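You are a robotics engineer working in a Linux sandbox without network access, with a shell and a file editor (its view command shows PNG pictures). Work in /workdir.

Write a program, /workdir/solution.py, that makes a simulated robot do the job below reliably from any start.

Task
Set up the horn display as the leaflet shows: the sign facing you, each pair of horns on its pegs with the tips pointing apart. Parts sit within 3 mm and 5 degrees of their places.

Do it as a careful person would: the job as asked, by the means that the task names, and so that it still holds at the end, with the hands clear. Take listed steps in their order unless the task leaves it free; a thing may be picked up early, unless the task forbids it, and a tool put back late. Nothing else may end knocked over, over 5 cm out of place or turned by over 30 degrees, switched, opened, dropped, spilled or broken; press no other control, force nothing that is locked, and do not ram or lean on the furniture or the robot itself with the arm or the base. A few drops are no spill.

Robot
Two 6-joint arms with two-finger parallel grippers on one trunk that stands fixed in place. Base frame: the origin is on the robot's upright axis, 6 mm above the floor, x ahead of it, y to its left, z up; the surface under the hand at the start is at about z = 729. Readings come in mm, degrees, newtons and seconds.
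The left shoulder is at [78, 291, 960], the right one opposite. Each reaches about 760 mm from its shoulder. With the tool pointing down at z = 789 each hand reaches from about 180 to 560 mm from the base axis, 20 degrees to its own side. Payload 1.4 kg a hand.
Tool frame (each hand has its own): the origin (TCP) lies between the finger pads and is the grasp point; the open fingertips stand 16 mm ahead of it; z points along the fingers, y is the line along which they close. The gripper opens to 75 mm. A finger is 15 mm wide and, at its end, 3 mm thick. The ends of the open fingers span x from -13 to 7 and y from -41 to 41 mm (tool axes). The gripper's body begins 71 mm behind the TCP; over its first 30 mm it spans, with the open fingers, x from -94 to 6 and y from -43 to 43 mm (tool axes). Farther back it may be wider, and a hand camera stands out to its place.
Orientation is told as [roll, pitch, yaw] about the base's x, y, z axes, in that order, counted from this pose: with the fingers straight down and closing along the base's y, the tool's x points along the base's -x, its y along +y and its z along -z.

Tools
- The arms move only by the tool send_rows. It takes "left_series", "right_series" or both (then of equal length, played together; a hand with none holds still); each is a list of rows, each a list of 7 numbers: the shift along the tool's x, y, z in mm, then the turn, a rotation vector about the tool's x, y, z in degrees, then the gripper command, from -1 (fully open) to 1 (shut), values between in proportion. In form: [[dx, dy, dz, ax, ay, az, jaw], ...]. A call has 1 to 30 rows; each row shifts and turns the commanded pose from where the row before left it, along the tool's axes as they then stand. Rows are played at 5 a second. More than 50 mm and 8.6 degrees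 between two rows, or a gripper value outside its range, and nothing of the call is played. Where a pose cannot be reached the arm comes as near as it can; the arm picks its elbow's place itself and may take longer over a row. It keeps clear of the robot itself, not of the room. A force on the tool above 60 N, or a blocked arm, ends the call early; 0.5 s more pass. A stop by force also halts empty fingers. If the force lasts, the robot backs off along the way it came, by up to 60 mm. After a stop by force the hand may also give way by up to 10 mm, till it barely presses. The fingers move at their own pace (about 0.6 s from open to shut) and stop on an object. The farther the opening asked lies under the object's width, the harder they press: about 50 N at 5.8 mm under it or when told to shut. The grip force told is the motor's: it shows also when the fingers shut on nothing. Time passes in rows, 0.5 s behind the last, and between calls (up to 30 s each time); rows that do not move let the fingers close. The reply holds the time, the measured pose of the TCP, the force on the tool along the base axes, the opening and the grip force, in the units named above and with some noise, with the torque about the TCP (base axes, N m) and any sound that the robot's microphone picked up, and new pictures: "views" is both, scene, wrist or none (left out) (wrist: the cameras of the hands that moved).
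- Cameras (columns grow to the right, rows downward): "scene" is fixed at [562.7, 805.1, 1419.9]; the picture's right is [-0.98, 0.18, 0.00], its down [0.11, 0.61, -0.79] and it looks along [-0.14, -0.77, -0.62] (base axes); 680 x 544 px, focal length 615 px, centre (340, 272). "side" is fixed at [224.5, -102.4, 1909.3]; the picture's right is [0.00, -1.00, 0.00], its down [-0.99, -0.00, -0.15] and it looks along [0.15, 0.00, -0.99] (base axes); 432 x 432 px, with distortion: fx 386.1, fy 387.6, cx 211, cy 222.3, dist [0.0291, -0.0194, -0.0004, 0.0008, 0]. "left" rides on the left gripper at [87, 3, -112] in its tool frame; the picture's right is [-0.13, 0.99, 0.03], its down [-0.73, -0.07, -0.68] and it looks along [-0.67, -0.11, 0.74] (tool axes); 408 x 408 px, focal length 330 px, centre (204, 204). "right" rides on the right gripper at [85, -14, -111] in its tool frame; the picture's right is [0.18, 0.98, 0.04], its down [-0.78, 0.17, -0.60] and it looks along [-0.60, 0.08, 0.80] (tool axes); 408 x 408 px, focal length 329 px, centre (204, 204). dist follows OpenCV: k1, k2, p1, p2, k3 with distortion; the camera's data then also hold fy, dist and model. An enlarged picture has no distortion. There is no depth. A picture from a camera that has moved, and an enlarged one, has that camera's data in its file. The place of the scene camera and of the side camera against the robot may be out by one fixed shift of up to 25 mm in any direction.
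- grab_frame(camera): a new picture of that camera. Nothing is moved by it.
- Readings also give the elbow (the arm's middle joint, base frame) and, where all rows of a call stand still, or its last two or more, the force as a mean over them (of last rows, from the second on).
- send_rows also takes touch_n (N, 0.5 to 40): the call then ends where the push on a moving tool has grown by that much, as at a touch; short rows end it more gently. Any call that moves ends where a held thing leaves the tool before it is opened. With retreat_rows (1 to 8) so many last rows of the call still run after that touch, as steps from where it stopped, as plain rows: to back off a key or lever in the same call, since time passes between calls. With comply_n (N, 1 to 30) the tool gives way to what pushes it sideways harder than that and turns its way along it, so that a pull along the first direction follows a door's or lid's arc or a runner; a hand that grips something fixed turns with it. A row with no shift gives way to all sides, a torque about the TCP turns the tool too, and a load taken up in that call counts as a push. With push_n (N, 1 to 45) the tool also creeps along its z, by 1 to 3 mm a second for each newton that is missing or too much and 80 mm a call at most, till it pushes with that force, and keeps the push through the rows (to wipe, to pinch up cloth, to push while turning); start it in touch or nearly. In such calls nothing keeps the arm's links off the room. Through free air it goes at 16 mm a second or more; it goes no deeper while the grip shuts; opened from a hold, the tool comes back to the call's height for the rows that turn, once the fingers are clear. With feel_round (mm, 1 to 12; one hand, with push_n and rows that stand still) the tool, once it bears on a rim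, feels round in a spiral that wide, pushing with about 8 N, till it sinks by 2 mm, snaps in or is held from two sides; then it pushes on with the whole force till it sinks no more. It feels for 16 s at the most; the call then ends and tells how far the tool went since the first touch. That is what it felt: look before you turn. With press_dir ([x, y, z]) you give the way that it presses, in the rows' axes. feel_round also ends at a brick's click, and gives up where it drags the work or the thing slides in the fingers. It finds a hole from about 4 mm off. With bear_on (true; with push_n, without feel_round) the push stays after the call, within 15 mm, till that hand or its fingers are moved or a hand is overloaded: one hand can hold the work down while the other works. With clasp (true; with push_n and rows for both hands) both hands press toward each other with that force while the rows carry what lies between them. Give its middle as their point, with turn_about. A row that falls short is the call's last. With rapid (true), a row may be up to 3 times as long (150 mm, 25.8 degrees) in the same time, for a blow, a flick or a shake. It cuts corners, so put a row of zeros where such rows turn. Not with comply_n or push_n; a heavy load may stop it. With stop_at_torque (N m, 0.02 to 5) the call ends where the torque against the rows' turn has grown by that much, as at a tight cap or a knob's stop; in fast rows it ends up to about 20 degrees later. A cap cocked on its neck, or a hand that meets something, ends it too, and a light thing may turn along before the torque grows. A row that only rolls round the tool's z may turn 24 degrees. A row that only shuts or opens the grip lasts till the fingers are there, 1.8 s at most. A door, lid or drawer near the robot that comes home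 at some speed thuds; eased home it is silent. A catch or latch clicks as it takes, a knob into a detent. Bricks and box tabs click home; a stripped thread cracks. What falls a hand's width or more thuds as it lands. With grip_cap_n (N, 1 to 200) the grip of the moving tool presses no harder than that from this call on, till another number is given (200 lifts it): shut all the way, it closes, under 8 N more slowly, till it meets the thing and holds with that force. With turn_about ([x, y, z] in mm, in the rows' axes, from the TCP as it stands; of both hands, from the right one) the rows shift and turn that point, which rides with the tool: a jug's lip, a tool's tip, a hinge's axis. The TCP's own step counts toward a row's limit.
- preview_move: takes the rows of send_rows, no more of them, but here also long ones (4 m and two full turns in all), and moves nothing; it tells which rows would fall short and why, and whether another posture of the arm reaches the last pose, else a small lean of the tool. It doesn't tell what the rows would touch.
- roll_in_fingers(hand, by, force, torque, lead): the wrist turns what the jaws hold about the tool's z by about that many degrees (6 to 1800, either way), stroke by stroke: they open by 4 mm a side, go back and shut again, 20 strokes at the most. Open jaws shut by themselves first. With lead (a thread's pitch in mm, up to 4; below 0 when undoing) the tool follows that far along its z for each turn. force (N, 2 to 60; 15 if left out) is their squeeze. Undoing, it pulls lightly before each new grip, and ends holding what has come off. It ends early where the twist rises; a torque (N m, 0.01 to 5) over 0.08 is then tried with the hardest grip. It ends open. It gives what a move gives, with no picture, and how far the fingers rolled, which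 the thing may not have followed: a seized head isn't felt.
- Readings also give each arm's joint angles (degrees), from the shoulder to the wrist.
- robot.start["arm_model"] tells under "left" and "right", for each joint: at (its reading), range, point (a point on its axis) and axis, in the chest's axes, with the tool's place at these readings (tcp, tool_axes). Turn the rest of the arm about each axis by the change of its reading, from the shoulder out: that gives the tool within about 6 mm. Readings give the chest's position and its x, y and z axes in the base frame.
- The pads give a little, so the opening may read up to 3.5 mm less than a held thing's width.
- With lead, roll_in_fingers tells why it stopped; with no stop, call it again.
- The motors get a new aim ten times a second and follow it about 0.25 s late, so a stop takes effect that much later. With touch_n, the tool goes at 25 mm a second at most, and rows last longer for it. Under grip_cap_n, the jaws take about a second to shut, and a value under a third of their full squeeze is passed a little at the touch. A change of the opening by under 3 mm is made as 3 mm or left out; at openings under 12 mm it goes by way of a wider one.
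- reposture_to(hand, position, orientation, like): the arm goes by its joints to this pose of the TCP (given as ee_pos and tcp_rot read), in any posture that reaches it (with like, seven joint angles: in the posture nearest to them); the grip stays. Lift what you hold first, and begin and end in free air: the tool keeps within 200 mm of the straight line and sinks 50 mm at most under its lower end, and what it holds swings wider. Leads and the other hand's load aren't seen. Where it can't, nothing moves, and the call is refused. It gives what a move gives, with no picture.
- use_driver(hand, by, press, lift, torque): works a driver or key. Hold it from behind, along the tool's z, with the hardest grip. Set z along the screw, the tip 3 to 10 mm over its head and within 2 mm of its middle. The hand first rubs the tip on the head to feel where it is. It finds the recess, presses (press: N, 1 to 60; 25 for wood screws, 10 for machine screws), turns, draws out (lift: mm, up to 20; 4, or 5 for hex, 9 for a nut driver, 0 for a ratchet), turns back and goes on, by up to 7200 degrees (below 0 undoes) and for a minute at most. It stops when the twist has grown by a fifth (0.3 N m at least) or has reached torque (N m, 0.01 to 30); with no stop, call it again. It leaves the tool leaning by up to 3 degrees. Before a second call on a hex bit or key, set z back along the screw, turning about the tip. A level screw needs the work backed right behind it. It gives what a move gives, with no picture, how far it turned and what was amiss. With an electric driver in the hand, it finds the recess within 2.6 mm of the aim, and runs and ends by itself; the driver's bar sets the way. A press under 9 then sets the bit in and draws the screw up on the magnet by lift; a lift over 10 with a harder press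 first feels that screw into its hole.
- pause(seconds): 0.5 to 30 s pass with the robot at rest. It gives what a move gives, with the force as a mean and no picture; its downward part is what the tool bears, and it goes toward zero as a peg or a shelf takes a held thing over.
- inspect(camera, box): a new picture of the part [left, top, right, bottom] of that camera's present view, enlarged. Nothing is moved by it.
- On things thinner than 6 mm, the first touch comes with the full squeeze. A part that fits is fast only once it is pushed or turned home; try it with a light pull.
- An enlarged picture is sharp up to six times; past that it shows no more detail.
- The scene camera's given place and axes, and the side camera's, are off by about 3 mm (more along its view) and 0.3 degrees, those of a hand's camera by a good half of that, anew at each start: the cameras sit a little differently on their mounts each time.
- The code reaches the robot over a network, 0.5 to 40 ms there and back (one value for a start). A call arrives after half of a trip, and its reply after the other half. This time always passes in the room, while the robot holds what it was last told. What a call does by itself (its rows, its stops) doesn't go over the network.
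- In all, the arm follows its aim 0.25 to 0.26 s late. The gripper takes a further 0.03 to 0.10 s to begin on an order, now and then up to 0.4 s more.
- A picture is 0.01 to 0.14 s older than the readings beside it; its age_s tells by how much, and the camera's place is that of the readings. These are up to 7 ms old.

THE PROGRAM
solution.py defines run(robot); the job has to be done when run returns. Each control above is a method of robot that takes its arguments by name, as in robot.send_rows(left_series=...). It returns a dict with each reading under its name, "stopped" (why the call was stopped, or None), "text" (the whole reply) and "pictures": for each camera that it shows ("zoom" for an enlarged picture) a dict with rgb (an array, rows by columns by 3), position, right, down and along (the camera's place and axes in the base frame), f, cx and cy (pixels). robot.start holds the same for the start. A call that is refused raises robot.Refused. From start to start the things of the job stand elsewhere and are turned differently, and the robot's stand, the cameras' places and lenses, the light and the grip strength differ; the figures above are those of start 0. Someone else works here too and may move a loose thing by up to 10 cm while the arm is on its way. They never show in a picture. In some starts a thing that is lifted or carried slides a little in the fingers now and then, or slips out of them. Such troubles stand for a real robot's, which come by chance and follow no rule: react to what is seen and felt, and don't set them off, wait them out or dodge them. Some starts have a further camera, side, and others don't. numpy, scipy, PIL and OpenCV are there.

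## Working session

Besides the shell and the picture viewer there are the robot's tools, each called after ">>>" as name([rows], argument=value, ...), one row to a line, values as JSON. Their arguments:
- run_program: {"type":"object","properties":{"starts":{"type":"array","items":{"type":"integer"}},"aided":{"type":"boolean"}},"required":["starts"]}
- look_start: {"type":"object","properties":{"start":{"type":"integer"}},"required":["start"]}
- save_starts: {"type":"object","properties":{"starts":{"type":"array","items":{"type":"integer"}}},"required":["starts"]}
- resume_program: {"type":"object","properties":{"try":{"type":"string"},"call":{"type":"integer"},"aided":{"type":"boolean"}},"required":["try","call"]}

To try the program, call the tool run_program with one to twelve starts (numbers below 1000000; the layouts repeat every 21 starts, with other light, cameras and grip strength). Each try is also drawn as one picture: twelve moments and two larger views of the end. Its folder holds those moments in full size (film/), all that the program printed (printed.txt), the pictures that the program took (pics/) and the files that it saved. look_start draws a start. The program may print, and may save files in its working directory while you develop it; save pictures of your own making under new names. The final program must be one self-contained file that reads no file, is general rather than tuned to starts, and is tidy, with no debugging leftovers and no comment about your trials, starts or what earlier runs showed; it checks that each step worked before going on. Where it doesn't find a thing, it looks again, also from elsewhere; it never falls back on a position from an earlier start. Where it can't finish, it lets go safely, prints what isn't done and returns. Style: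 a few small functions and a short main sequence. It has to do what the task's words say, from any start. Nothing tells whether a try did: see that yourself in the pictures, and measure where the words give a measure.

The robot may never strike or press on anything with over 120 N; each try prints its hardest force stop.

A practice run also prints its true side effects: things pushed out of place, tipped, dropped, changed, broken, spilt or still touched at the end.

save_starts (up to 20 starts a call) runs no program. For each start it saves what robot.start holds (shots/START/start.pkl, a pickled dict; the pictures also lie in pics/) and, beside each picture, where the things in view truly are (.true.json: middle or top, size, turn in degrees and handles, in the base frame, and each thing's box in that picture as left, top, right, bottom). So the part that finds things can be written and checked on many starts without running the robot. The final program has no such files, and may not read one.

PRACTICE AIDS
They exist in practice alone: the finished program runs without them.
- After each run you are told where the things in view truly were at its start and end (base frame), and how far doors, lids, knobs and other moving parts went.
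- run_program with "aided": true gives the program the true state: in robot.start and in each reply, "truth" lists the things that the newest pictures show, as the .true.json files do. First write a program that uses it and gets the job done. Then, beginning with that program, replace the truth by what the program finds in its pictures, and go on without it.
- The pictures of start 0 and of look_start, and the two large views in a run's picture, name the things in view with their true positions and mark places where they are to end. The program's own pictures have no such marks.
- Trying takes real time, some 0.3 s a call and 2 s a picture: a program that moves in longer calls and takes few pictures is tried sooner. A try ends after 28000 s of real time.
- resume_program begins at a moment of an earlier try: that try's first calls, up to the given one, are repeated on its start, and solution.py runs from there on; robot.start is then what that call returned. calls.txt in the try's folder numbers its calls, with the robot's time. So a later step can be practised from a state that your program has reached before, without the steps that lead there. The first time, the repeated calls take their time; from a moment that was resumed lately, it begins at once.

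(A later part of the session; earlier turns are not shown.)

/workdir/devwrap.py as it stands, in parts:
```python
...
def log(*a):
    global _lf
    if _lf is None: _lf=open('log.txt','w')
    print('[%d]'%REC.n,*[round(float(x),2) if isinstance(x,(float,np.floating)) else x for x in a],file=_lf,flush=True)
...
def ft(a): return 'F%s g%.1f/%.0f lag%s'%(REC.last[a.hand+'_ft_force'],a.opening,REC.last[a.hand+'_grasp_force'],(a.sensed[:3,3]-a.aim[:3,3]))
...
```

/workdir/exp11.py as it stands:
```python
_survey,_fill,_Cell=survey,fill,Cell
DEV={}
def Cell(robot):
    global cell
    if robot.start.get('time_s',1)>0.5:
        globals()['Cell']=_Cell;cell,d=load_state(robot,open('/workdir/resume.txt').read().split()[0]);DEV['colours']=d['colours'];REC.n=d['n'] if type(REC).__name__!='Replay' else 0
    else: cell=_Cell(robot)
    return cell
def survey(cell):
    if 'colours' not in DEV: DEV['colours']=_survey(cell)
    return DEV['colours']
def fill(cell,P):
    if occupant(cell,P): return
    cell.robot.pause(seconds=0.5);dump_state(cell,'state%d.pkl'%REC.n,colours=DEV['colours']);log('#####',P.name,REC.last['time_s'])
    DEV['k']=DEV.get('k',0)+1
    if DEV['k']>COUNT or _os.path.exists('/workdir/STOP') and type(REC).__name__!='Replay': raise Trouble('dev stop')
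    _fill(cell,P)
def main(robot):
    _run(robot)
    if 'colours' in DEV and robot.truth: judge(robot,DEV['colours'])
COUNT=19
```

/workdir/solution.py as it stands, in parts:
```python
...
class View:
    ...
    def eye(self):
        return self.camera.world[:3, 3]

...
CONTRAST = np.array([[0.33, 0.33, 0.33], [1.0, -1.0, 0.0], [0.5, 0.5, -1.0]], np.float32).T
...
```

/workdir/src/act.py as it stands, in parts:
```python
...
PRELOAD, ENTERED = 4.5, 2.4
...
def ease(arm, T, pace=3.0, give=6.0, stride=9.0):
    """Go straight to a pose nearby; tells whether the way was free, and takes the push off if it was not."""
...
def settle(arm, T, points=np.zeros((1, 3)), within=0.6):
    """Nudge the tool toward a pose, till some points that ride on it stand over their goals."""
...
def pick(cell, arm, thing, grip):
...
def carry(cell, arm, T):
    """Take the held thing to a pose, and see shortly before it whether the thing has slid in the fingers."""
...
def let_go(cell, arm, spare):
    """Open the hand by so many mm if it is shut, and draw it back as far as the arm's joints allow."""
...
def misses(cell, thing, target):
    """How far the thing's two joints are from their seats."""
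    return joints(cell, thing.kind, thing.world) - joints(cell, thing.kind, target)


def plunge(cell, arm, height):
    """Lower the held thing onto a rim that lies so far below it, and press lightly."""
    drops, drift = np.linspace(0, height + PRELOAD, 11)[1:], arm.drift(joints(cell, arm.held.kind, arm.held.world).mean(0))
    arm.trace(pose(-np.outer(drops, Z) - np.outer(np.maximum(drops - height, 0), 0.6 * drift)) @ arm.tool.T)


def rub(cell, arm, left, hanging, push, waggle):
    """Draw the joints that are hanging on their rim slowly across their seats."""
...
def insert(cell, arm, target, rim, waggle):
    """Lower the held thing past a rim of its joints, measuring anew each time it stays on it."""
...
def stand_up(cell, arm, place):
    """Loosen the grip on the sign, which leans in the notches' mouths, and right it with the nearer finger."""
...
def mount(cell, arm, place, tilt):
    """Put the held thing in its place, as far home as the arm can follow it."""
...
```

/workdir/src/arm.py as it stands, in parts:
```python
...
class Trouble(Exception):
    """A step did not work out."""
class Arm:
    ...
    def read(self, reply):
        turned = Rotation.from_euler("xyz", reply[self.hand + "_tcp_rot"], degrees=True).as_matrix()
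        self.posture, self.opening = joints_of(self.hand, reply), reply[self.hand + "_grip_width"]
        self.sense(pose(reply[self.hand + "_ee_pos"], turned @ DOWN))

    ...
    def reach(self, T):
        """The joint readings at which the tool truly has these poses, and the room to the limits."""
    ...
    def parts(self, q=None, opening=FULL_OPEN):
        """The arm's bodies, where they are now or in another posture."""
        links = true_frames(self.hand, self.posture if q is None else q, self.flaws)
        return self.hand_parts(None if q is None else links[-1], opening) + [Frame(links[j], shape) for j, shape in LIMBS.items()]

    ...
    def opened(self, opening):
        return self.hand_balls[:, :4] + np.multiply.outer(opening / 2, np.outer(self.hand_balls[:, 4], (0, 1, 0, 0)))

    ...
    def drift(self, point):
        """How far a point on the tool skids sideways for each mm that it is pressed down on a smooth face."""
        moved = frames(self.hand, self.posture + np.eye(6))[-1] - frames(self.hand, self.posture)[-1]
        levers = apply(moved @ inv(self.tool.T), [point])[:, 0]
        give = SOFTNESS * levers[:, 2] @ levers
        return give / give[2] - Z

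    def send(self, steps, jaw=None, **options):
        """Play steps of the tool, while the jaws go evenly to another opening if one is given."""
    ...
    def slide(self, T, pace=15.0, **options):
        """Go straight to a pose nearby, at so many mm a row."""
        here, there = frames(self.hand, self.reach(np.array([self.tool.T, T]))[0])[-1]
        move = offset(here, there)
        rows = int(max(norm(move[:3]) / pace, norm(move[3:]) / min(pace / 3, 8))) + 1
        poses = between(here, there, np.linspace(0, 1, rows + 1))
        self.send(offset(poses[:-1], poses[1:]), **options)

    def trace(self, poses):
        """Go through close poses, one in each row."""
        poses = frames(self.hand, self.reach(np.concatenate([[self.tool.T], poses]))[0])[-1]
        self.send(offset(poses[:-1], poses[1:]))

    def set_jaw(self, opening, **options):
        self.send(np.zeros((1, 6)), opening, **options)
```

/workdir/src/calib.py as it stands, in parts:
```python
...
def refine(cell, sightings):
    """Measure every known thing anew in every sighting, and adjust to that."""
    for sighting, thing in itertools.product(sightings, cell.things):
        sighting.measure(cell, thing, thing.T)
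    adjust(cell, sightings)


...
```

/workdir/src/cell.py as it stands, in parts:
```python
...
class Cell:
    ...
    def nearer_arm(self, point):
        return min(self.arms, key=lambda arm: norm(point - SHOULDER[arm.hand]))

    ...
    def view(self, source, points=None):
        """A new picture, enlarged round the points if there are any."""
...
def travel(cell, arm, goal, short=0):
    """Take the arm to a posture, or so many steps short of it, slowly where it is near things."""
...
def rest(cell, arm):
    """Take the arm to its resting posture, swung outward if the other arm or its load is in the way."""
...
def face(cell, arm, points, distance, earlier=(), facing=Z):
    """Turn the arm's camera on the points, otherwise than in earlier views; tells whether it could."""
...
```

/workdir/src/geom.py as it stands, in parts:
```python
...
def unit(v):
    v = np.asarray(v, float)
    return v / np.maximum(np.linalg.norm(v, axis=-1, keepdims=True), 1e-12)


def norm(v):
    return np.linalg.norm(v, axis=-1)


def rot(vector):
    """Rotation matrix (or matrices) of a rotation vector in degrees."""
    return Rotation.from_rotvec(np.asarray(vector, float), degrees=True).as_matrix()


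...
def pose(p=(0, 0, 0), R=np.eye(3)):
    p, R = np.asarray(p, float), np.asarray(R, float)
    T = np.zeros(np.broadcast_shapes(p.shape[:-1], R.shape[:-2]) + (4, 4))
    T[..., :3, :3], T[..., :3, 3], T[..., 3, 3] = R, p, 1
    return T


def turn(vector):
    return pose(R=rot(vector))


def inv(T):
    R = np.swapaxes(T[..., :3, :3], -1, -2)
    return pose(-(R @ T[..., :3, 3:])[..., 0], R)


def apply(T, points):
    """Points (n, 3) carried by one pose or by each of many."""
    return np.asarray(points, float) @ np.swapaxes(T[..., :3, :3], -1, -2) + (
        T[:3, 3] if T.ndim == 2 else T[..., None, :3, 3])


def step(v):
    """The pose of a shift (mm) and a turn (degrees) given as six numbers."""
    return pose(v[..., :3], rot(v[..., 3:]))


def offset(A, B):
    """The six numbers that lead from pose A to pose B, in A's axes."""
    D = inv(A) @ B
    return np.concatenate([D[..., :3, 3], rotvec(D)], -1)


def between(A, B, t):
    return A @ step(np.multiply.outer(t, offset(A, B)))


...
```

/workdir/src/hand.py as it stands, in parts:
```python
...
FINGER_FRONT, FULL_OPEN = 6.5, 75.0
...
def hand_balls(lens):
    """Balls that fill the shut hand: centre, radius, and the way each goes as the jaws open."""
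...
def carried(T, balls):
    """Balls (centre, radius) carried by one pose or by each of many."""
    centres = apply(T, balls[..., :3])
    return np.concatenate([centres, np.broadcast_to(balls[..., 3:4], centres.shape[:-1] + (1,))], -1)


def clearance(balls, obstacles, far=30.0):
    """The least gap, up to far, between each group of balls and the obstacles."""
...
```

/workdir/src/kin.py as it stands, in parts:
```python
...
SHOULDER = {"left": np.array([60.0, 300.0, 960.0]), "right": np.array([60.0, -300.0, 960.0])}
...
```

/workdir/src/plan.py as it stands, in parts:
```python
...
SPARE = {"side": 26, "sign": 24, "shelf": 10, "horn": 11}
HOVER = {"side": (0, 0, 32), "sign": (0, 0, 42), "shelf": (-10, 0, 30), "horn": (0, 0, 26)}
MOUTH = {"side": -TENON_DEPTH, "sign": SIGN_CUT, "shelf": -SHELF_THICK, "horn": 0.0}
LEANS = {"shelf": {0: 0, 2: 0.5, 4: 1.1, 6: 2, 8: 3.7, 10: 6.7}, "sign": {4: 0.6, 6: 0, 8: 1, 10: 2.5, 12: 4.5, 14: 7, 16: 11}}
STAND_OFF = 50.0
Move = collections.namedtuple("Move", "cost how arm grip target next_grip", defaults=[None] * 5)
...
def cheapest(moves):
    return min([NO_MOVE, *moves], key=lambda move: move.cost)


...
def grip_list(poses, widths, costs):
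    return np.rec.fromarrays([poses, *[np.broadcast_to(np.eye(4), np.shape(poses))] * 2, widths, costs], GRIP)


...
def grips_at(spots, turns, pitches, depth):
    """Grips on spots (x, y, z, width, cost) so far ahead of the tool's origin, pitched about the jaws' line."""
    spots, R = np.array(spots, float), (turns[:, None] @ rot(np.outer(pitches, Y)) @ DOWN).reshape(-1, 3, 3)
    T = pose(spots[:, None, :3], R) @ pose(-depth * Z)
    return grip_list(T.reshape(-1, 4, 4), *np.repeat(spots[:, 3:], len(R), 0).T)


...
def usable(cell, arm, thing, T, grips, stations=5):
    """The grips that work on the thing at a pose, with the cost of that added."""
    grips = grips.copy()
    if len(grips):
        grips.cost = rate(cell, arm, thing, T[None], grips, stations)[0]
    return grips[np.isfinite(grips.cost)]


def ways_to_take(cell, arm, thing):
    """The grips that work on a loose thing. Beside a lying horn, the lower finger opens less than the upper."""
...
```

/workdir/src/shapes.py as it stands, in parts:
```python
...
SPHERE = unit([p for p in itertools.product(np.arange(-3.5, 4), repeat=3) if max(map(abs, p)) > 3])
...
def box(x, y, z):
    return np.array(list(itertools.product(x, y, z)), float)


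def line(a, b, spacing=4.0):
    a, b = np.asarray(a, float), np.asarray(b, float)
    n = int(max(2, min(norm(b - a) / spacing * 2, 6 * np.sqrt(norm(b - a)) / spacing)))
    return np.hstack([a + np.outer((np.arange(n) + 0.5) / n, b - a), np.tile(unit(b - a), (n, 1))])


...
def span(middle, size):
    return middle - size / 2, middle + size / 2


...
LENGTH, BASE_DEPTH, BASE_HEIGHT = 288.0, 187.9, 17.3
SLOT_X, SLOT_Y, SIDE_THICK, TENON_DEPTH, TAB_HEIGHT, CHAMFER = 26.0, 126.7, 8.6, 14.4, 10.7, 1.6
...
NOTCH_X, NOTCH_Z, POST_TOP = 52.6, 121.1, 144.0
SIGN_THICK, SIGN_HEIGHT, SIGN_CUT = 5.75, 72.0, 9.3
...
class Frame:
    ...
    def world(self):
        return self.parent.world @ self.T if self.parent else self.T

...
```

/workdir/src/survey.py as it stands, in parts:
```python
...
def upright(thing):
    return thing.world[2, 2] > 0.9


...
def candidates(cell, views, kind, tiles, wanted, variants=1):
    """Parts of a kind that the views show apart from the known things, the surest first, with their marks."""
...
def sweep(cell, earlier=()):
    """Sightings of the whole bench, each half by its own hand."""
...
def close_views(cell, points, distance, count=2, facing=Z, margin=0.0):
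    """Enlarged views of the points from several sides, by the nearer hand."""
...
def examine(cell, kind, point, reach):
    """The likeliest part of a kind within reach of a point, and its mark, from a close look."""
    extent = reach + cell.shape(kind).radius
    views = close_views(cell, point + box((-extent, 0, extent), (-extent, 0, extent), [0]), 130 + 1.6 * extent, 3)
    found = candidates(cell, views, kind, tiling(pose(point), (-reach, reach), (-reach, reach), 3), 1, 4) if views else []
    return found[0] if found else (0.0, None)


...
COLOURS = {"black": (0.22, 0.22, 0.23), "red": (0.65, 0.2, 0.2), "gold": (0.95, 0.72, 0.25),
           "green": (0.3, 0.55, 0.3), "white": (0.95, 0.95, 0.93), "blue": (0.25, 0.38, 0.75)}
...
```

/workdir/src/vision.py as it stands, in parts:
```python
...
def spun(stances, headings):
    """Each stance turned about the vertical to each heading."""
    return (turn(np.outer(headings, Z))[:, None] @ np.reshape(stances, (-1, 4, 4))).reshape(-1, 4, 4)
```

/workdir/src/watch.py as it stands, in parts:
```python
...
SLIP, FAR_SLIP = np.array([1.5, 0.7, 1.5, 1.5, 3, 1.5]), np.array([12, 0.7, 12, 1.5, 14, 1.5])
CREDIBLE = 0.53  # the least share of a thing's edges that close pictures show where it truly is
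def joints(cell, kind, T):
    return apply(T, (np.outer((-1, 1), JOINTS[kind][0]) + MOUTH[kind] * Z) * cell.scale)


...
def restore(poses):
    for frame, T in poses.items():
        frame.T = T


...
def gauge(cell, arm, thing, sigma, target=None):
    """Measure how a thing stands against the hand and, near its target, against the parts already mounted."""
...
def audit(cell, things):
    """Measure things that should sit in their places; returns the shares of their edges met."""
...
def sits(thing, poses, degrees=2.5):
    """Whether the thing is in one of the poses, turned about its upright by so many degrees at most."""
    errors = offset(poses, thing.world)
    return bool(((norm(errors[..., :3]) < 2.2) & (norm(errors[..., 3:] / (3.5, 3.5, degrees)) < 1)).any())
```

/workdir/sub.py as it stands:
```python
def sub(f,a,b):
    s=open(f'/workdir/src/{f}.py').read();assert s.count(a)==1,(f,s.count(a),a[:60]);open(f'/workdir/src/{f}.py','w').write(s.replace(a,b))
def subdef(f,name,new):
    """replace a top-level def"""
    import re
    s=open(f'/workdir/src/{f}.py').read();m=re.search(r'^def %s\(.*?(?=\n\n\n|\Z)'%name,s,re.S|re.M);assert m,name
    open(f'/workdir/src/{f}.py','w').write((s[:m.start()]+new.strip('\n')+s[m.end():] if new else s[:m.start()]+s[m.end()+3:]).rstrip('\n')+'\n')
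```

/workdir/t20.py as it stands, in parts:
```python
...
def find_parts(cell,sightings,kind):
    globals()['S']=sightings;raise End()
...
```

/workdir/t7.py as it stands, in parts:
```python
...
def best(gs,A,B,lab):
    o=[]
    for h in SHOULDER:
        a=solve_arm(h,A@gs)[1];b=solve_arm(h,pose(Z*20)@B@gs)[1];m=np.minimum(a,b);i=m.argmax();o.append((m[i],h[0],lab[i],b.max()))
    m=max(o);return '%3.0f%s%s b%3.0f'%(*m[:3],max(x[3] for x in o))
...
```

View /workdir/tmp/m.png

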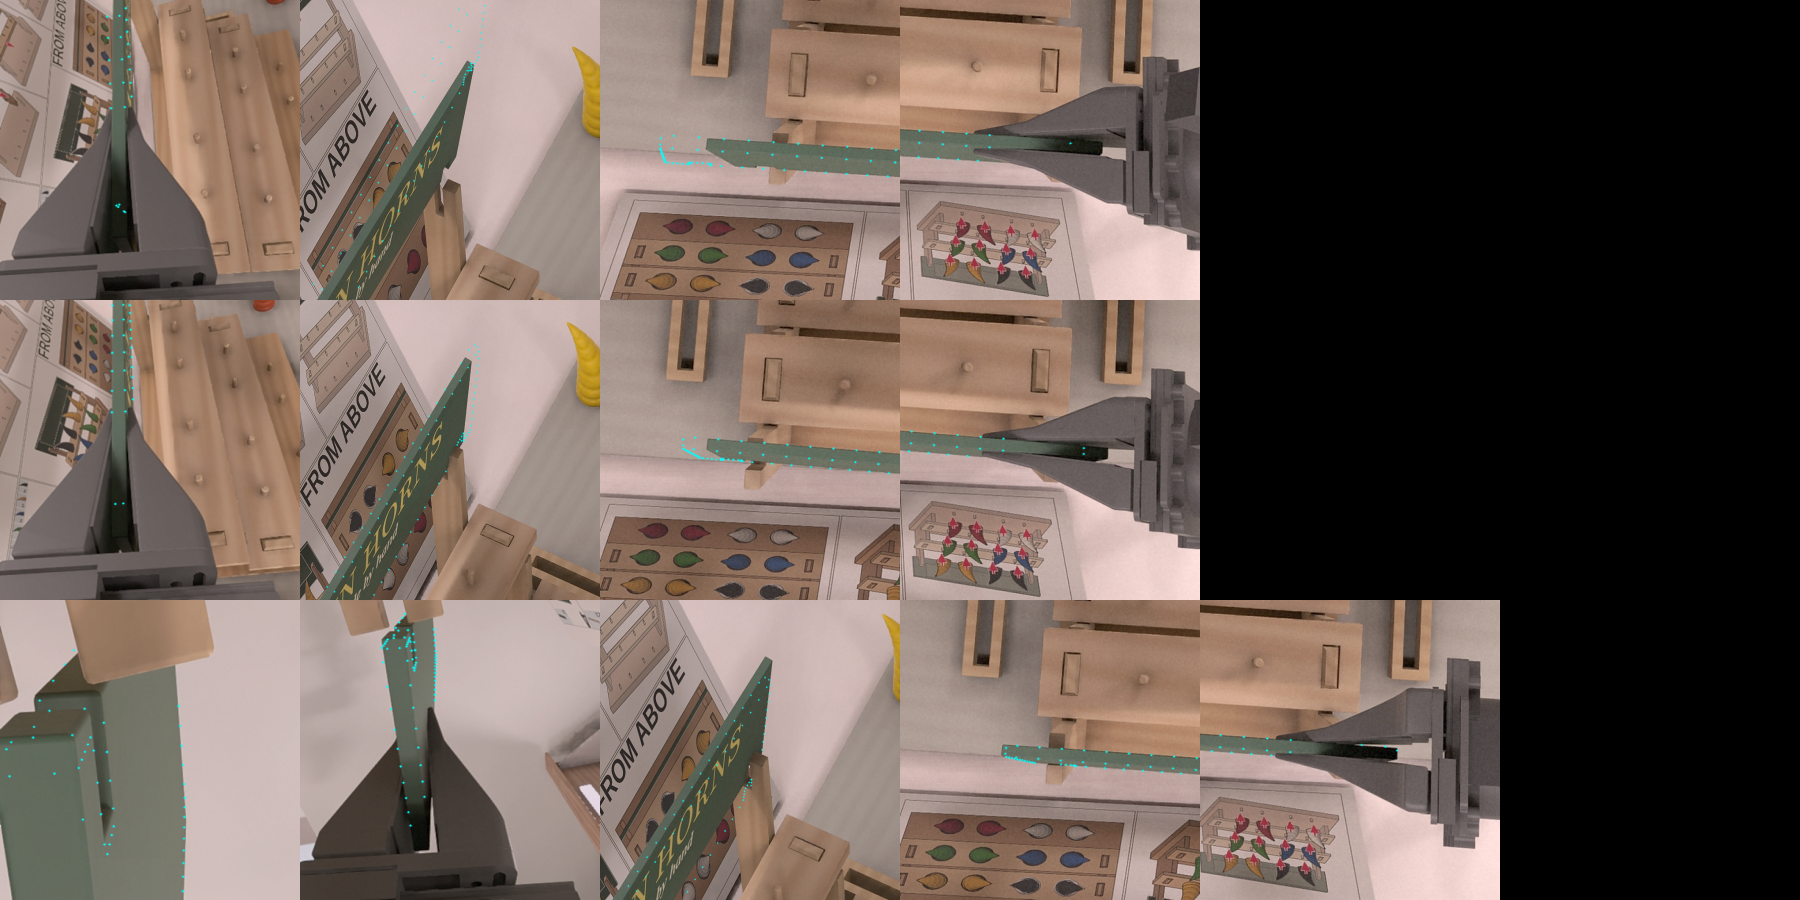

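```bash
cd /workdir && cat > tmp/a.py <<'E'
from sub import sub,subdef
# watch
sub('watch','''[FAR_SLIP] * 3 * bool(holder):
        restore(start)
''','''[FAR_SLIP] * 7 * bool(holder):
        restore(start)
        if len(trials) > 3:
            seat.T = best[seat] @ step(cell.random.normal(0, 0.6 * wider))
''')
sub('watch','start, trials = {frame: frame.T for frame in (*free, seat)}, []','start = best = {frame: frame.T for frame in (*free, seat)}\n    trials = []')
sub('watch','shares[1:].max() < 0.3','shares[1:].max() < 0.38')
sub('watch','box((-30, 30), (-30, 30), (-24, 40))','box((-30, 30), (-30, 30), (-20, 48))')
sub('watch','''        sigma = np.r_[0.6, 0.6, 0.3, 0.03, 0.03, 6]
''','''        sigma = np.r_[0.6, 0.6, 0.3, 0.03, 0.03, 6]
    else:
        rest_both(cell)
''')
# arm
sub('arm','np.degrees(np.arctan2(y, x)), -17','np.clip(np.degrees(np.arctan2(y, x)), -40, 40), -17')
# cell
sub('cell','''        self.arm, self.random, self.ends = arm, cell.random, np.array([arm.posture, goal])
''','''        self.arm, self.random, self.ends, self.daring = arm, cell.random, np.array([arm.posture, goal]), 0.0
''')
sub('cell','''        floor = np.minimum(self.end_gaps - 1, 1)[:, None]
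        needed = np.minimum((floor + 0.08 * norm(balls - self.end_balls[:, None])).min(0), 18)
''','''        floor = np.minimum(self.end_gaps - 1 - 4 * self.daring ** 2, 1 - 2 * self.daring)[:, None]
        needed = np.minimum((floor + (0.08 - 0.06 * self.daring) * norm(balls - self.end_balls[:, None])).min(0), 18)
''')
sub('cell','''        trees = [[[end]] for end in self.ends]
        for attempt in range(600):
            tree, facing = trees[attempt % 2], trees[1 - attempt % 2]
''','''        """Grow ways from both ends till they meet; the margins narrow if that takes long."""
        trees = [[[end]] for end in self.ends]
        for attempt in range(900):
            tree, facing, self.daring = trees[attempt % 2], trees[1 - attempt % 2], np.clip(attempt / 500 - 0.6, 0, 1)
''')
subdef('cell','rest','''def rest(cell, arm, *coming):
    """Take the arm to its resting posture, swung outward if the other arm is in the way or is coming there."""
    other, swings = cell.other(arm), np.sign(SHOULDER[arm.hand][1]) * np.arange(0, 91, 15)
    postures = arm.rest + np.outer(swings, np.eye(6)[0])
    balls = other.balls(np.array([other.posture, *coming]), other.opening, other.held)
    travel(cell, arm, max(postures, key=lambda q: clearance(balls, arm.parts(q), 15).min()))
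    if not arm.held and arm.jaw < FULL_OPEN:
        arm.set_jaw(FULL_OPEN)


def rest_both(cell):
    for arm in sorted(cell.arms, key=lambda arm: -norm(arm.posture - arm.rest)):
        with contextlib.suppress(Trouble):
            rest(cell, arm)


def advance(cell, arm, T, short=0):
    """Take the tool to a pose; the other arm, unless it holds something, first makes room."""
    goal, other = arm.reach(T)[0], cell.other(arm)
    if not other.held:
        rest(cell, other, goal)
    travel(cell, arm, goal, short)
''')
# survey
subdef('survey','close_views','''def close_views(cell, points, distance, count=2, facing=Z, margin=0.0):
    """Enlarged views of the points from several sides, by the nearer hand or else by the other."""
    nearer, views = cell.nearer_arm(points.mean(0)), []
    for arm in (nearer, cell.other(nearer)):
        rest(cell, cell.other(arm))
        while len(views) < count and face(cell, arm, points, distance, views, facing):
            views.append(cell.view(arm, np.vstack([points, points.mean(0) + margin * SPHERE])))
        if views:
            break
    return views
''')
sub('survey','for mark, thing in chosen if mark > 0.55]','for mark, thing in chosen if mark > SURE]')
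sub('survey','found[-1][0] > 0.55 and','found[-1][0] > SURE and')
sub('survey','''HORN_BALANCE = ''','''# The shares of a part's edges that the pictures show where it surely is, and where it likely is.
SURE, LIKELY = 0.64, {"shelf": 0.52, "sign": 0.52, "side": 0.4, "horn": 0.52}
HORN_BALANCE = ''')
sub('survey','''    for _ in range(3):
        for mark, thing in candidates(cell, [s.view for s in sightings], kind, tiles, missing)[:missing + 3]:
            if mark < 0.45 or kind == "horn" and (mark < 0.55 or not upright(thing)):
                mark, thing = examine(cell, kind, thing.middle, 20)
            if mark > 0.43:
''','''    for leniency in (0, 0.04, 0.08):
        for mark, thing in candidates(cell, [s.view for s in sightings], kind, tiles, missing)[:missing + 3]:
            log('cand', kind, mark, thing.middle)
            if mark < LIKELY[kind] + 0.03 or kind == "horn" and (mark < SURE or not upright(thing)):
                mark, thing = examine(cell, kind, thing.middle, 20)
                log('  examined', mark)
            if mark > LIKELY[kind] - leniency:
''')
sub('survey','''        if mark > 0.43:
            thing.T''','''        if mark > LIKELY[thing.kind]:
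            thing.T''')
sub('survey','if share > 0.4 and agreement','if share > 0.45 and agreement')
sub('survey','np.log([COLOURS[name] for name in names])) @ CONTRAST','np.log([COLOURS[name] for name in names]).reshape(-1, 3)) @ CONTRAST')
sub('survey','''        find_parts(cell, sightings, kind)
    refine(cell, sightings)
''','''        if not find_parts(cell, sightings, kind):
            raise Trouble("the kit seems to be incomplete")
    refine(cell, sightings)
''')
sub('survey','''                return
        sightings += sweep(cell, sightings)
    print(f"Not found: {missing} of the {kind} parts.")
''','''                return True
        sightings += sweep(cell, sightings)
    print(f"Not found: {missing} of the {kind} parts.")
    return False
''')
sub('survey','Add all parts of a kind to the known things; doubtful ones get a closer look.','Add the parts of a kind to the known things, doubtful ones after a closer look; tells whether all were found.')
sub('calib','found[-1][1] > 0.55','found[-1][1] > 0.6')
sub('calib','share > 0.42 and count','share > 0.48 and count')
# plan
sub('plan','MOUTH = {"side": -TENON_DEPTH, "sign": SIGN_CUT,','MOUTH = {"side": -TENON_DEPTH, "sign": 0.0,')
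sub('plan','"sign": {4: 0.6, 6: 0, 8: 1, 10: 2.5, 12: 4.5, 14: 7, 16: 11}}\nSTAND_OFF = 50.0','"sign": {2: 0, 5: 0.5, 8: 1.3, 10: 2.5, 12: 4.5, 14: 7, 16: 11}}\nSTAND_OFF, SIGN_ENTRY = 50.0, 22.0')
sub('plan','''    if thing.kind in LEANS:
        return usable''','''    if thing.kind == "sign":
        T = pose(12 * Z) @ T
        grips = usable(cell, arm, thing, T @ turn(-SIGN_ENTRY * Y), grips, 3)
    if thing.kind in LEANS:
        return usable''')
sub('plan','''def plan(cell, thing, goal):''','''def plan_nudge(cell, sign, goal):
    """How to push the sign, which stands in the notches but off to one side, with the back of a finger on its end."""
    side, moves = np.copysign(1, offset(goal, sign.T)[1]), []
    turns = spun(turn(np.outer((15, 30, 45), -side * X))[:, None] @ turn(np.outer((0, 180), Z)), (-40, -20, 0, 20, 40))
    spots = [(0, side * LENGTH / 2 * cell.scale, z, 0, z / 60) for z in (30, 42, 54)]
    grips = grips_at(spots, turns[:, :3, :3], range(-90, 91, 15), 8)
    outward = side * grips.pose[:, 1, :3]
    grips.pose = grips.pose @ pose(np.outer(np.sign(outward[:, 1]) * SPARE["sign"] / 2, Y))
    grips.aside, grips.cost = pose(14 * outward), grips.cost + 3 * (1 - abs(outward[:, 1]))
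    for arm in cell.arms:
        upper = arm.opened(SPARE["sign"])[arm.hand_balls[:, 2] < -15]
        free = usable(cell, arm, sign, sign.T, grips[clearance(carried(sign.T @ grips.pose, upper), [sign]) > 1])
        moves += [Move(grip.cost, "nudge", arm, grip, goal) for grip in free]
    return cheapest(moves)


def plan(cell, thing, goal):''')
sub('plan','''    else:
        entries = [(arm, ways_to_take(cell, arm, thing)) for arm in cell.arms]
''','''    elif thing.kind == "sign" and (abs(offset(goal[0], thing.T)) < (4, 20, 14, 4, 4, 4)).all():
        return plan_nudge(cell, thing, goal[0])
    else:
        entries = [(arm, ways_to_take(cell, arm, thing)) for arm in cell.arms]
''')
# act
sub('act','''# The rims on which a part may come to rest: their height over its seat, and whether it can be waggled there.
RIMS = {"side": [(TENON_DEPTH, True)], "shelf": [(TAB_HEIGHT, True)], "sign": [(32.2, True), (22.9, False)], "horn": [(11.1, True)]}
''','''# How high over its seat a part stays if it misses its joints.
RIM = {"side": TENON_DEPTH, "shelf": TAB_HEIGHT, "sign": POST_TOP - NOTCH_Z + SIGN_CUT, "horn": 11.1}
''')
subdef('act','reachable','''def within_reach(cell, arm, poses):
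    """The poses up to the first for which the arm lacks reach or room."""
    postures, room = arm.reach(poses)
    gaps = arm.gaps(postures, arm.balls(postures, arm.opening), cell.fixtures + cell.other(arm).parts()).min(1)
    fine = (room > min(room[0], 1)) & (gaps > min(gaps[0], 0) - 4)
    return poses[:1 + np.append(fine[1:], False).argmin()]


def reachable(cell, arm, T):
    """The last pose on the straight way to T for which the arm has reach and room."""
    return within_reach(cell, arm, between(arm.tool.T, T, np.linspace(0, 1, 11)))[-1]
''')
sub('act','''def take(cell, arm, thing, grip):
    """Close the hand on a thing that stands, lies or is held by the other hand."""
''','''def reach_for(cell, arm, thing, grip):
    """Bring the open hand to a thing that stands, lies or is held by the other hand, watching it on the way."""
''')
sub('act','travel(cell, arm, arm.reach(thing.world @ opened @ pose(-STAND_OFF * Z))[0])','advance(cell, arm, thing.world @ opened @ pose(-STAND_OFF * Z))')
sub('act','''    arm.send(np.tile(offset(opened, grip.pose) / 3, (3, 1)), grip.width + 1)
''','''

def take(cell, arm, thing, grip):
    reach_for(cell, arm, thing, grip)
    arm.send(np.tile(offset(grip.aside, np.eye(4)) / 3, (3, 1)), grip.width + 1)
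''')
sub('act','''def pick(cell, arm, thing, grip):
    rest(cell, cell.other(arm))
''','''def pick(cell, arm, thing, grip):
''')
sub('act','''    rest(cell, cell.other(arm))
    travel(cell, arm, arm.reach(T @ inv(seat))[0], 4)
    rest(cell, cell.other(arm))
''','''    advance(cell, arm, T @ inv(seat), 4)
    rest(cell, cell.other(arm), arm.reach(T @ inv(seat))[0])
''')
subdef('act','rub','''def rub(cell, arm, left, hanging, push):
    """Draw the joints that are hanging on their rim slowly across their seats, in a wavy line."""
    ends, t = joints(cell, arm.held.kind, arm.held.world), np.linspace(0, 1, 31)[1:, None]
    middle, spread, miss = ends.mean(0), ends[1] - ends[0], left[hanging].mean(0) * [1, 1, 0]
    way = -unit(miss)
    shift, swivel = 2 * way - miss, 0 * Z
    if norm(spread) > 100:
        sweeps = (2 * way - left) * hanging[:, None] * [1, 1, 0]
        shift, swivel = sweeps.mean(0), np.degrees(np.cross(spread, sweeps[1] - sweeps[0])) * Z / (spread @ spread)
    shifts = t * (shift + push - PRELOAD * (arm.drift(middle) + Z))
    shifts += 2.2 * np.minimum(8 * t * (1 - t), 1) * np.sin(10 * np.pi * t) * np.cross(Z, way)
    arm.trace(pose(middle + shifts, rot(t * swivel)) @ pose(-middle) @ arm.tool.T)


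def rub_in(cell, arm, target, rim):
    """Lower the held thing, and rub it on the rim of its joints as long as it stays there."""
    lag = arm.lag
    plunge(cell, arm, misses(cell, arm.held, target)[:, 2].mean() - rim)
    for _ in range(3):
        left = misses(cell, arm.held, target)
        log('   rub?', left.ravel(), 'push', arm.lag - lag, REC.last[arm.hand + '_ft_force'])
        if left[:, 2].max() < rim - ENTERED:
            break
        rub(cell, arm, left, left[:, 2] >= max(rim - ENTERED, left[:, 2].max() - 1.5), arm.lag - lag)


def tip_in(cell, arm, target, rim):
    """Set the leaning sign's lower edge into the notches' mouths, draw it against their near walls, and tip it up."""
    edge, ahead = arm.held.world[:3, 3], cell.base.T[:3, 0]
    press, mouth = -2.5 * (arm.drift(edge) + Z), target[:3, 3] + rim * Z - edge
    leans = np.linspace(SIGN_ENTRY, 7, 16)
    depths = (NOTCH_WIDTH - SIGN_THICK) / np.sin(np.radians(leans))
    set_in, drawn = (mouth[2] - 1) * Z, mouth - depths[0] * Z + press - 3.5 * ahead
    tipping = mouth + press - np.outer(depths, Z) - np.outer(np.interp(leans, (15, SIGN_ENTRY), (0.5, 3.5)), ahead)
    shifts = np.vstack([np.linspace(0, set_in, 6)[1:], np.linspace(set_in, drawn, 10)[1:], tipping])
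    turns = rot(np.outer(np.pad(SIGN_ENTRY - leans, (len(shifts) - len(leans), 0)), cell.base.T[:3, 1]))
    arm.trace(within_reach(cell, arm, pose(edge + shifts, turns) @ pose(-edge) @ arm.tool.T))
''')
subdef('act','insert','''def insert(cell, arm, target):
    """Lower the held thing into the mouth of its joints, measuring anew each time it stays on their rim."""
    thing, rim = arm.held, RIM[arm.held.kind] * cell.scale
    for attempt in range(7):
        ease(arm, pose((rim + 4) * Z) @ target @ inv(thing.T))
        gauge(cell, arm, thing, SLIP / 2, target)
        if thing.kind == "sign":
            work_in, lead = tip_in, 2.2 * cell.base.T[:3, 0] + 2 * Z
        else:
            work_in, lead = rub_in, -0.7 * arm.drift(thing.world[:3, 3]) + np.r_[cell.random.normal(0, 0.7, 2), 0] * (attempt > 1)
        settle(arm, pose((rim + 2) * Z + lead) @ target @ inv(thing.T), joints(cell, thing.kind, thing.T), 1.0 if thing.kind == "sign" else 0.6)
        lag = arm.lag
        work_in(cell, arm, target, rim)
        gauge(cell, arm, thing, SLIP / 2, target)
        left, push = misses(cell, thing, target), arm.lag - lag
        log('  PLUNGED', attempt, left.ravel(), 'rim', rim, 'push', push, 'drift', arm.drift(thing.world[:3, 3])[:2], ft(arm))
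        if left[:, 2].max() < rim - ENTERED and norm(left[:, :2]).max() < 6:
            return arm.slide(pose(push * [1, 1, 0]) @ arm.tool.T, 3)
        arm.slide(pose(push + (rim + 2 - left[:, 2].min()) * Z) @ arm.tool.T, 3)
    raise Trouble(f"the {thing.kind} did not go into its joints")
''')
subdef('act','release','''def confirm(cell, thing, place, expected):
    """See how a thing sits that has been left at its place, and count it as mounted if it is home."""
    thing.T = expected
    share, = audit(cell, [thing])
    log('  AUDIT', share, offset(place, thing.T))
    if share < CREDIBLE:
        raise Trouble(f"the {thing.kind} is not in its place")
    if sits(thing, place):
        thing.T = place
        cell.mounted.append(thing)


def release(cell, arm, place, expected):
    thing, tool = arm.held, arm.tool.T
    let_go(cell, arm, SPARE[thing.kind])
    confirm(cell, thing, place, expected)
    cell.last_grips = {thing: [grip_list([inv(thing.T) @ tool], [arm.held_width], [-2])]} if thing.kind == "horn" else {}
''')
subdef('act','mount','''def mount(cell, arm, place, tilt):
    """Put the held thing in its place, as far home as the arm can follow it.

    The sign goes in off to one side, so that the notches guide its lower edge and not its cuts.
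    """
    thing, seat = arm.held, place
    if thing.kind == "sign":
        side = min((1, -1), key=lambda side: norm(apply(place, side * SLOT_Y * Y) - list(SHOULDER.values())).min())
        seat, tilt = place @ pose((0, 7 * side, SIGN_CUT * cell.scale)), turn(-SIGN_ENTRY * Y)
    target = pose((place - seat)[2, 3] * Z) @ seat @ tilt
    carry(cell, arm, pose(cell.base.T[:3, :3] @ HOVER[thing.kind]) @ target)
    gauge(cell, arm, thing, SLIP, target)
    insert(cell, arm, target)
    if thing.kind in LEANS:
        pivot = MOUTH[thing.kind] * Z
        righted = thing.world @ pose(pivot, rot(-offset(place, thing.world)[4] * Y)) @ pose(-pivot)
        ease(arm, reachable(cell, arm, righted @ inv(thing.T)), 2)
    log('  righted', offset(place, thing.world), ft(arm))
    if thing.kind == "sign" and offset(place, thing.world)[4] < -2:
        stand_up(cell, arm, place)
    else:
        ease(arm, reachable(cell, arm, pose(-(misses(cell, thing, seat)[:, 2].max() + 1) * Z) @ arm.tool.T), 2, 3, 7)
    release(cell, arm, place, seat)


def nudge(cell, arm, sign, grip, place):
    """Push the sign along the notches, and a little downward, till its cuts drop over the posts."""
    reach_for(cell, arm, sign, grip)
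    beside, aside = arm.tool.T, offset(place, sign.T)[1]
    inward = -np.sign(grip.pose[1, 3])
    length = clearance(carried(beside, arm.opened(arm.opening)), [sign]) - inward * aside + 3.5
    log('  nudge', aside, length, ft(arm))
    arm.slide(reachable(cell, arm, pose(length * (inward * place[:3, 1] - 0.5 * Z)) @ beside), 1.2)
    log('  nudged', offset(place, arm.tool.T)[:3] - offset(place, beside)[:3], ft(arm))
    arm.slide(beside, 4)
    let_go(cell, arm, 0)
    confirm(cell, sign, place, place)
''')
sub('act','''    rest(cell, cell.other(arm))
    take(cell, arm, horn, grip)
    T = horn.world @ turn(angle * Z) @ inv(horn.T)
    arm.slide(T, 3)
    release(cell, arm, place)
''','''    take(cell, arm, horn, grip)
    arm.slide(horn.world @ turn(angle * Z) @ inv(horn.T), 3)
    release(cell, arm, place, place)
''')
sub('act','''    if not move.arm.held:
        pick''','''    if move.how == "nudge":
        return nudge(cell, move.arm, thing, move.grip, move.target)
    if not move.arm.held:
        pick''')
sub('act','''    arm.slide(reachable(cell, arm, arm.tool.T @ pose(-STAND_OFF * Z)), 8)
''','''    arm.slide(reachable(cell, arm, arm.tool.T @ pose(-STAND_OFF * Z)), 8)
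''')
sub('act','for nudge in range(20):','for attempt in range(20):')
sub('act','within + 0.03 * nudge:','within + 0.03 * attempt:')
sub('act',"log('  settle', nudge,","log('  settle', attempt,")
sub('shapes','NOTCH_X, NOTCH_Z, POST_TOP = 52.6, 121.1, 144.0','NOTCH_X, NOTCH_WIDTH, NOTCH_Z, POST_TOP = 52.6, 6.5, 121.1, 144.0')
sub('shapes','span(NOTCH_X, 6.5)','span(NOTCH_X, NOTCH_WIDTH)')
sub('plan','"sign": (0, 0, 42)','"sign": (0, 0, 46)')
# main
sub('main','''    if thing in cell.things and not thing.parent:
        look_for''','''    if thing in cell.things and not thing.parent and (thing.kind == "horn" or audit(cell, [thing])[0] < SURE):
        look_for''')
sub('main','share < 0.35 or','share < 0.48 or')
sub('main','''    for arm in cell.arms * 2:
        with contextlib.suppress(Trouble):
            rest(cell, arm)
''','''    rest_both(cell)
    rest_both(cell)
''')
E
python - < tmp/a.py; sed -i 's/^COUNT=19/COUNT=60/' exp11.py; grep CHECK runs/023_start{27,21,23,31}/log.txt | awk '{print $NF}' | tr '\n' ' '; cat t6.py p6.sh
```

```text
0.8] 0.1] 0.6] ] 2.2] ] 0.1] -0.7] ] -1.7] 0.9] -0.9] 0.4] -0.7] ] 0.5] 2.5] 1.8] 0.6] -2.4] -0.5] -2.8] ] -1.1] 0.4] -0.2] 1.4] 0.9] 2.4] 1.6] 0.8] -2.1] -0.3] ] 1.1] ] -1.6] 0.9] -0.9] -0.2] 0.7] 0.3] ] -0.1] 0.4] -0.5] ] 0.3] ] ] -0.9] -0.1] 0.3] 0.7] -2.2] -0.1] 0.9] -1.3] 2.7] 0.3] -1.4] -0.7] ] ] ] -0.6] -0.4] ] -0.6] ] 1.5] 0.4] -1.5] -0.4] 2.2] -1.4] -1.6] -0.3] 0.9] -2.3] ] -1.2] 0.9] 1.9] -1.1] -0.1] 1.5] -1.4] -0.7] ] -0.2] -1.7] -0.3] -0.8] 1.4] ] -0.8] -1.3] -0.2] -1.5] 0.5] -1.9] -1.2] -3.4] -1.7] 0.2] -0.9] ] -0.6] -0.8] -0.8] -1.9] ] -1.2] -0.2] ] ] 0.7] -2.5] -2.9] # offline planner test on the true layouts
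from dev import *
def fake_cell(i):
    r=Fake(i);c=Cell(r);T=truth(i);B,c.scale=true_base(T);s=c.scale
    c.base=Frame(B,c.shape('base'),kind='base');c.things=[c.base]+true_things(T)
    furnish(c);c.mounted=[c.base]
    c.things.append(Frame(B@pose((140,0,-26),rot(-Y*60)),leaflet_shape(),kind='leaflet'))
    c.unknown=[stand_under(t,c.mat.world[2,3]) for t in c.things if t.kind in('shelf','sign','side')]
    for t in c.things:
        if t.kind=='horn' and t.tilt>20:
            L=lying(t.shape);t.T=pose(c.grounded(t.middle[None])[0],rot(Z*c.random.uniform(0,360)))@L[abs(np.degrees(np.arccos(L[:,2,2]))-t.tilt).argmin()]
    sp=c.grounded(apply(B, box(range(-215, 100, 15), range(-480, 481, 15), [0])));pa=sp[:,None]+circle(Z,24,20)[:,:3]
    c.bare_spots=sp[(np.ptp(c.grounded(pa)[...,2],axis=1)==0)&(clearance(np.insert(sp,3,20,1)[:,None],c.unknown)>0)]
    return c
if __name__=='__main__':
  for i in map(int,sys.argv[1:]):
    c=fake_cell(i);t0=time.time();out=[]
    for a in c.arms: a.rest_toward(c.base.middle);rest(c,a)
    for P in places(c,['white','blue','gold','green','black','red'])[:int(os.environ.get('N',99))]:
        P=P._replace(poses=c.base.T@P.poses);opts=[t for t in c.things if t.kind==P.kind and t not in c.mounted and (P.kind!='horn' or t.colour==P.colour)]
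        if not opts: continue
        m,t=min(((plan(c,t,P.poses),t) for t in opts),key=lambda x:x[0].cost);o=P.kind[:3]*(P.kind!='horn')+'_'*int(t.T[2,2]<.9)
        for k in range(5):
            if m.cost==np.inf: o+='FAIL%s'%t.middle[:2].round();break
            o+='%s%s%.0f'%(m.arm.hand[0].upper(),m.how[0].replace('m',''),m.cost);t.parent=None;t.T=m.target;m.arm.held=None
            if m.how=='mount':
                if t.kind=='sign' or P.name=='upper shelf':
                    g=m.grip;T=m.target@g.tilt@g.pose;q,st=solve_arm(m.arm.hand,pose(Z*42)@T)
                    o+='(y%.0f p%.0f t%.0f st%.0f q5 %.0f)'%((g.pose@[0,0,4,1])[1],np.degrees(np.arccos(-g.pose[2,2])),-rotvec(g.tilt)[1],st,q[4])
                if t.kind=='shelf' and m.grip.width<20: o+='f'
                break
            if m.how=='hand over':
                b=c.other(m.arm);b.held=t;b.opening=m.next_grip.width;t.parent=b.tool;t.T=inv(m.next_grip.pose)
            m=plan(c,t,P.poses)
        for a in c.arms: a.held=None
        t.parent=None;t.T=P.poses[0];c.mounted.append(t);out.append(o)
    print(i,' '.join(out),'t%.0f'%(time.time()-t0),flush=True)
(python t6.py 0 1 2 3 4 5 6 7 8 9 10 > tmp/p1.txt 2>&1 & python t6.py 11 12 13 14 15 16 17 18 19 20 > tmp/p2.txt 2>&1; wait); cat tmp/p1.txt tmp/p2.txt
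```

```bash
cd /workdir && cat > tmp/a.py <<'E'
from sub import sub,subdef
sub('plan','''        T = pose(12 * Z) @ T
        grips = usable(cell, arm, thing, T @ turn(-SIGN_ENTRY * Y), grips, 3)
''','''        grips, T = usable(cell, arm, thing, T @ turn(-SIGN_ENTRY * Y), grips, 3), pose(-8 * Z) @ T
''')
s=open('t6.py').read()
s=s.replace("        for a in c.arms: a.held=None\n","""        for a in c.arms: a.held=None
        if t.kind=='sign':
            for y in (7,-7): t.parent=None;t.T=P.poses[0]@pose((0,y,9.3));m=plan(c,t,P.poses);o+=' n%.1f'%m.cost+(m.arm.hand[0] if m.arm else '')
""")
open('t6.py','w').write(s)
E
python - < tmp/a.py; grep -E "#####|CHECK" runs/023_start27/log.txt | tail -32 | awk '/####/{print} /CHECK/{ if ($NF+0>3||$NF+0<-3||$6<.5) print}'; N=5 bash p6.sh
```

```text
[1885] ##### right white horn 2161.2
[2311] ##### right white horn 2643.2
0 sidLh4R0 sidRh5Lh3R0 sheR1 sheR2(y-13 p25 t-0 st11 q5 24) sigR11(y-50 p12 t14 st7 q5 9) n0.8l n0.9r t7
1 sidRh4L0 sidLh7R0 sheR1 sheR5(y-18 p40 t6 st5 q5 35) sigRh12L7(y81 p90 t2 st9 q5 -84) n0.8l n0.8r t5
2 sidR4 sidLh4R0 sheR1 sheR2(y-13 p15 t-0 st37 q5 14) sigR2(y0 p24 t5 st34 q5 23) n0.9l n1.0r t6
3 sidLh4R0 sidR4 sheR1 sheR2(y1 p15 t-0 st26 q5 13) sigR4(y-12 p18 t2 st18 q5 16) n0.9l n1.1r t6
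4 sidLh5R0 sidR4 sheL1 sheR2(y17 p35 t-0 st65 q5 30) sigRh7L2(y58 p72 t5 st11 q5 -69) n0.8l n0.9r t6
5 sidR3 sidLh4R0 sheR1 sheR2(y14 p15 t-0 st52 q5 14) sigR2(y0 p18 t2 st33 q5 17) n0.9l n1.0r t6
6 sidRh4L0 sidRh5Lh3R0 sheR1 sheR4(y14 p20 t2 st2 q5 18) sigR18(y-85 p0 t16 st2 q5 -4) n0.8l n0.9r t8
7 sidL2 sidLh5R1 sheL1 sheL2(y-32 p30 t-0 st40 q5 -28) sigL5(y24 p12 t8 st13 q5 -9) n1.0l n0.9r t5
8 sidR4 sidR4 sheR1 sheLh12R0(y19 p45 t-0 st129 q5 45) sigR2(y0 p18 t2 st64 q5 18) n0.8l n1.1r t13
9 sidRh4L0 sidLh5R0 sheR1 sheL2(y-19 p40 t-0 st10 q5 -38) sigLh6R1(y-87 p72 t2 st47 q5 68) n0.9l n0.9r t6
10 sidRh4L0 sidLh5R0 sheL2 sheRh8L4(y-35 p45 t-6 st6 q5 -38) sigRh12L5(y137 p78 t8 st7 q5 -77) n0.9l n0.8r t6
11 sidLh4R0 sidRh6Lh3R0 sheR1 sheR2(y2 p20 t-0 st11 q5 18) sigR4(y0 p18 t8 st12 q5 15) n0.8l n1.0r t7
12 sidLh5R1 sidR4 sheR1 sheR2(y32 p25 t-0 st40 q5 21) sigLh8R1(y-96 p66 t2 st77 q5 64) n0.9l n1.1r t6
13 sidLh5R0 sidR4 sheL1 sheR2(y17 p30 t-0 st60 q5 28) sigR3(y-12 p18 t2 st18 q5 17) n0.9l n1.0r t5
14 sidRh5L0 sidLh5R0 sheR1 sheL4(y-35 p45 t-6 st10 q5 -39) sigRh8L3(y87 p78 t8 st15 q5 -75) n0.9l n0.9r t6
15 sidRh5L0 sidLh5R0 sheR1 sheL1(y-18 p40 t-0 st43 q5 -37) sigLh6R2(y-83 p78 t2 st26 q5 75) n1.0l n0.9r t7
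16 sidL5 sidR6 sheR1 sheL2(y-18 p40 t-0 st63 q5 -33) sigR6(y-24 p12 t8 st9 q5 9) n1.0l n1.0r t9
17 sidLh5R0 sidR4 sheR1 sheR2(y18 p40 t-0 st90 q5 37) sigR4(y-36 p12 t2 st26 q5 11) n0.9l n1.1r t4
18 sidLh6R2 sidRh5L1 sheL1 sheL2(y-18 p45 t-0 st23 q5 -42) sigLh7R2(y-84 p78 t2 st12 q5 76) n0.9l n0.9r t7
19 sidRh5L0 sidLh4R0 sheL1 sheL4(y-19 p50 t-4 st5 q5 -44) sigRh7L2(y84 p78 t5 st11 q5 -74) n0.9l n0.9r t6
20 sidRh6L0 sidR0 sheL1 sheL3(y-18 p45 t-2 st9 q5 -41) sigLh7R2(y-81 p78 t5 st11 q5 75) n0.9l n0.9r t6
```

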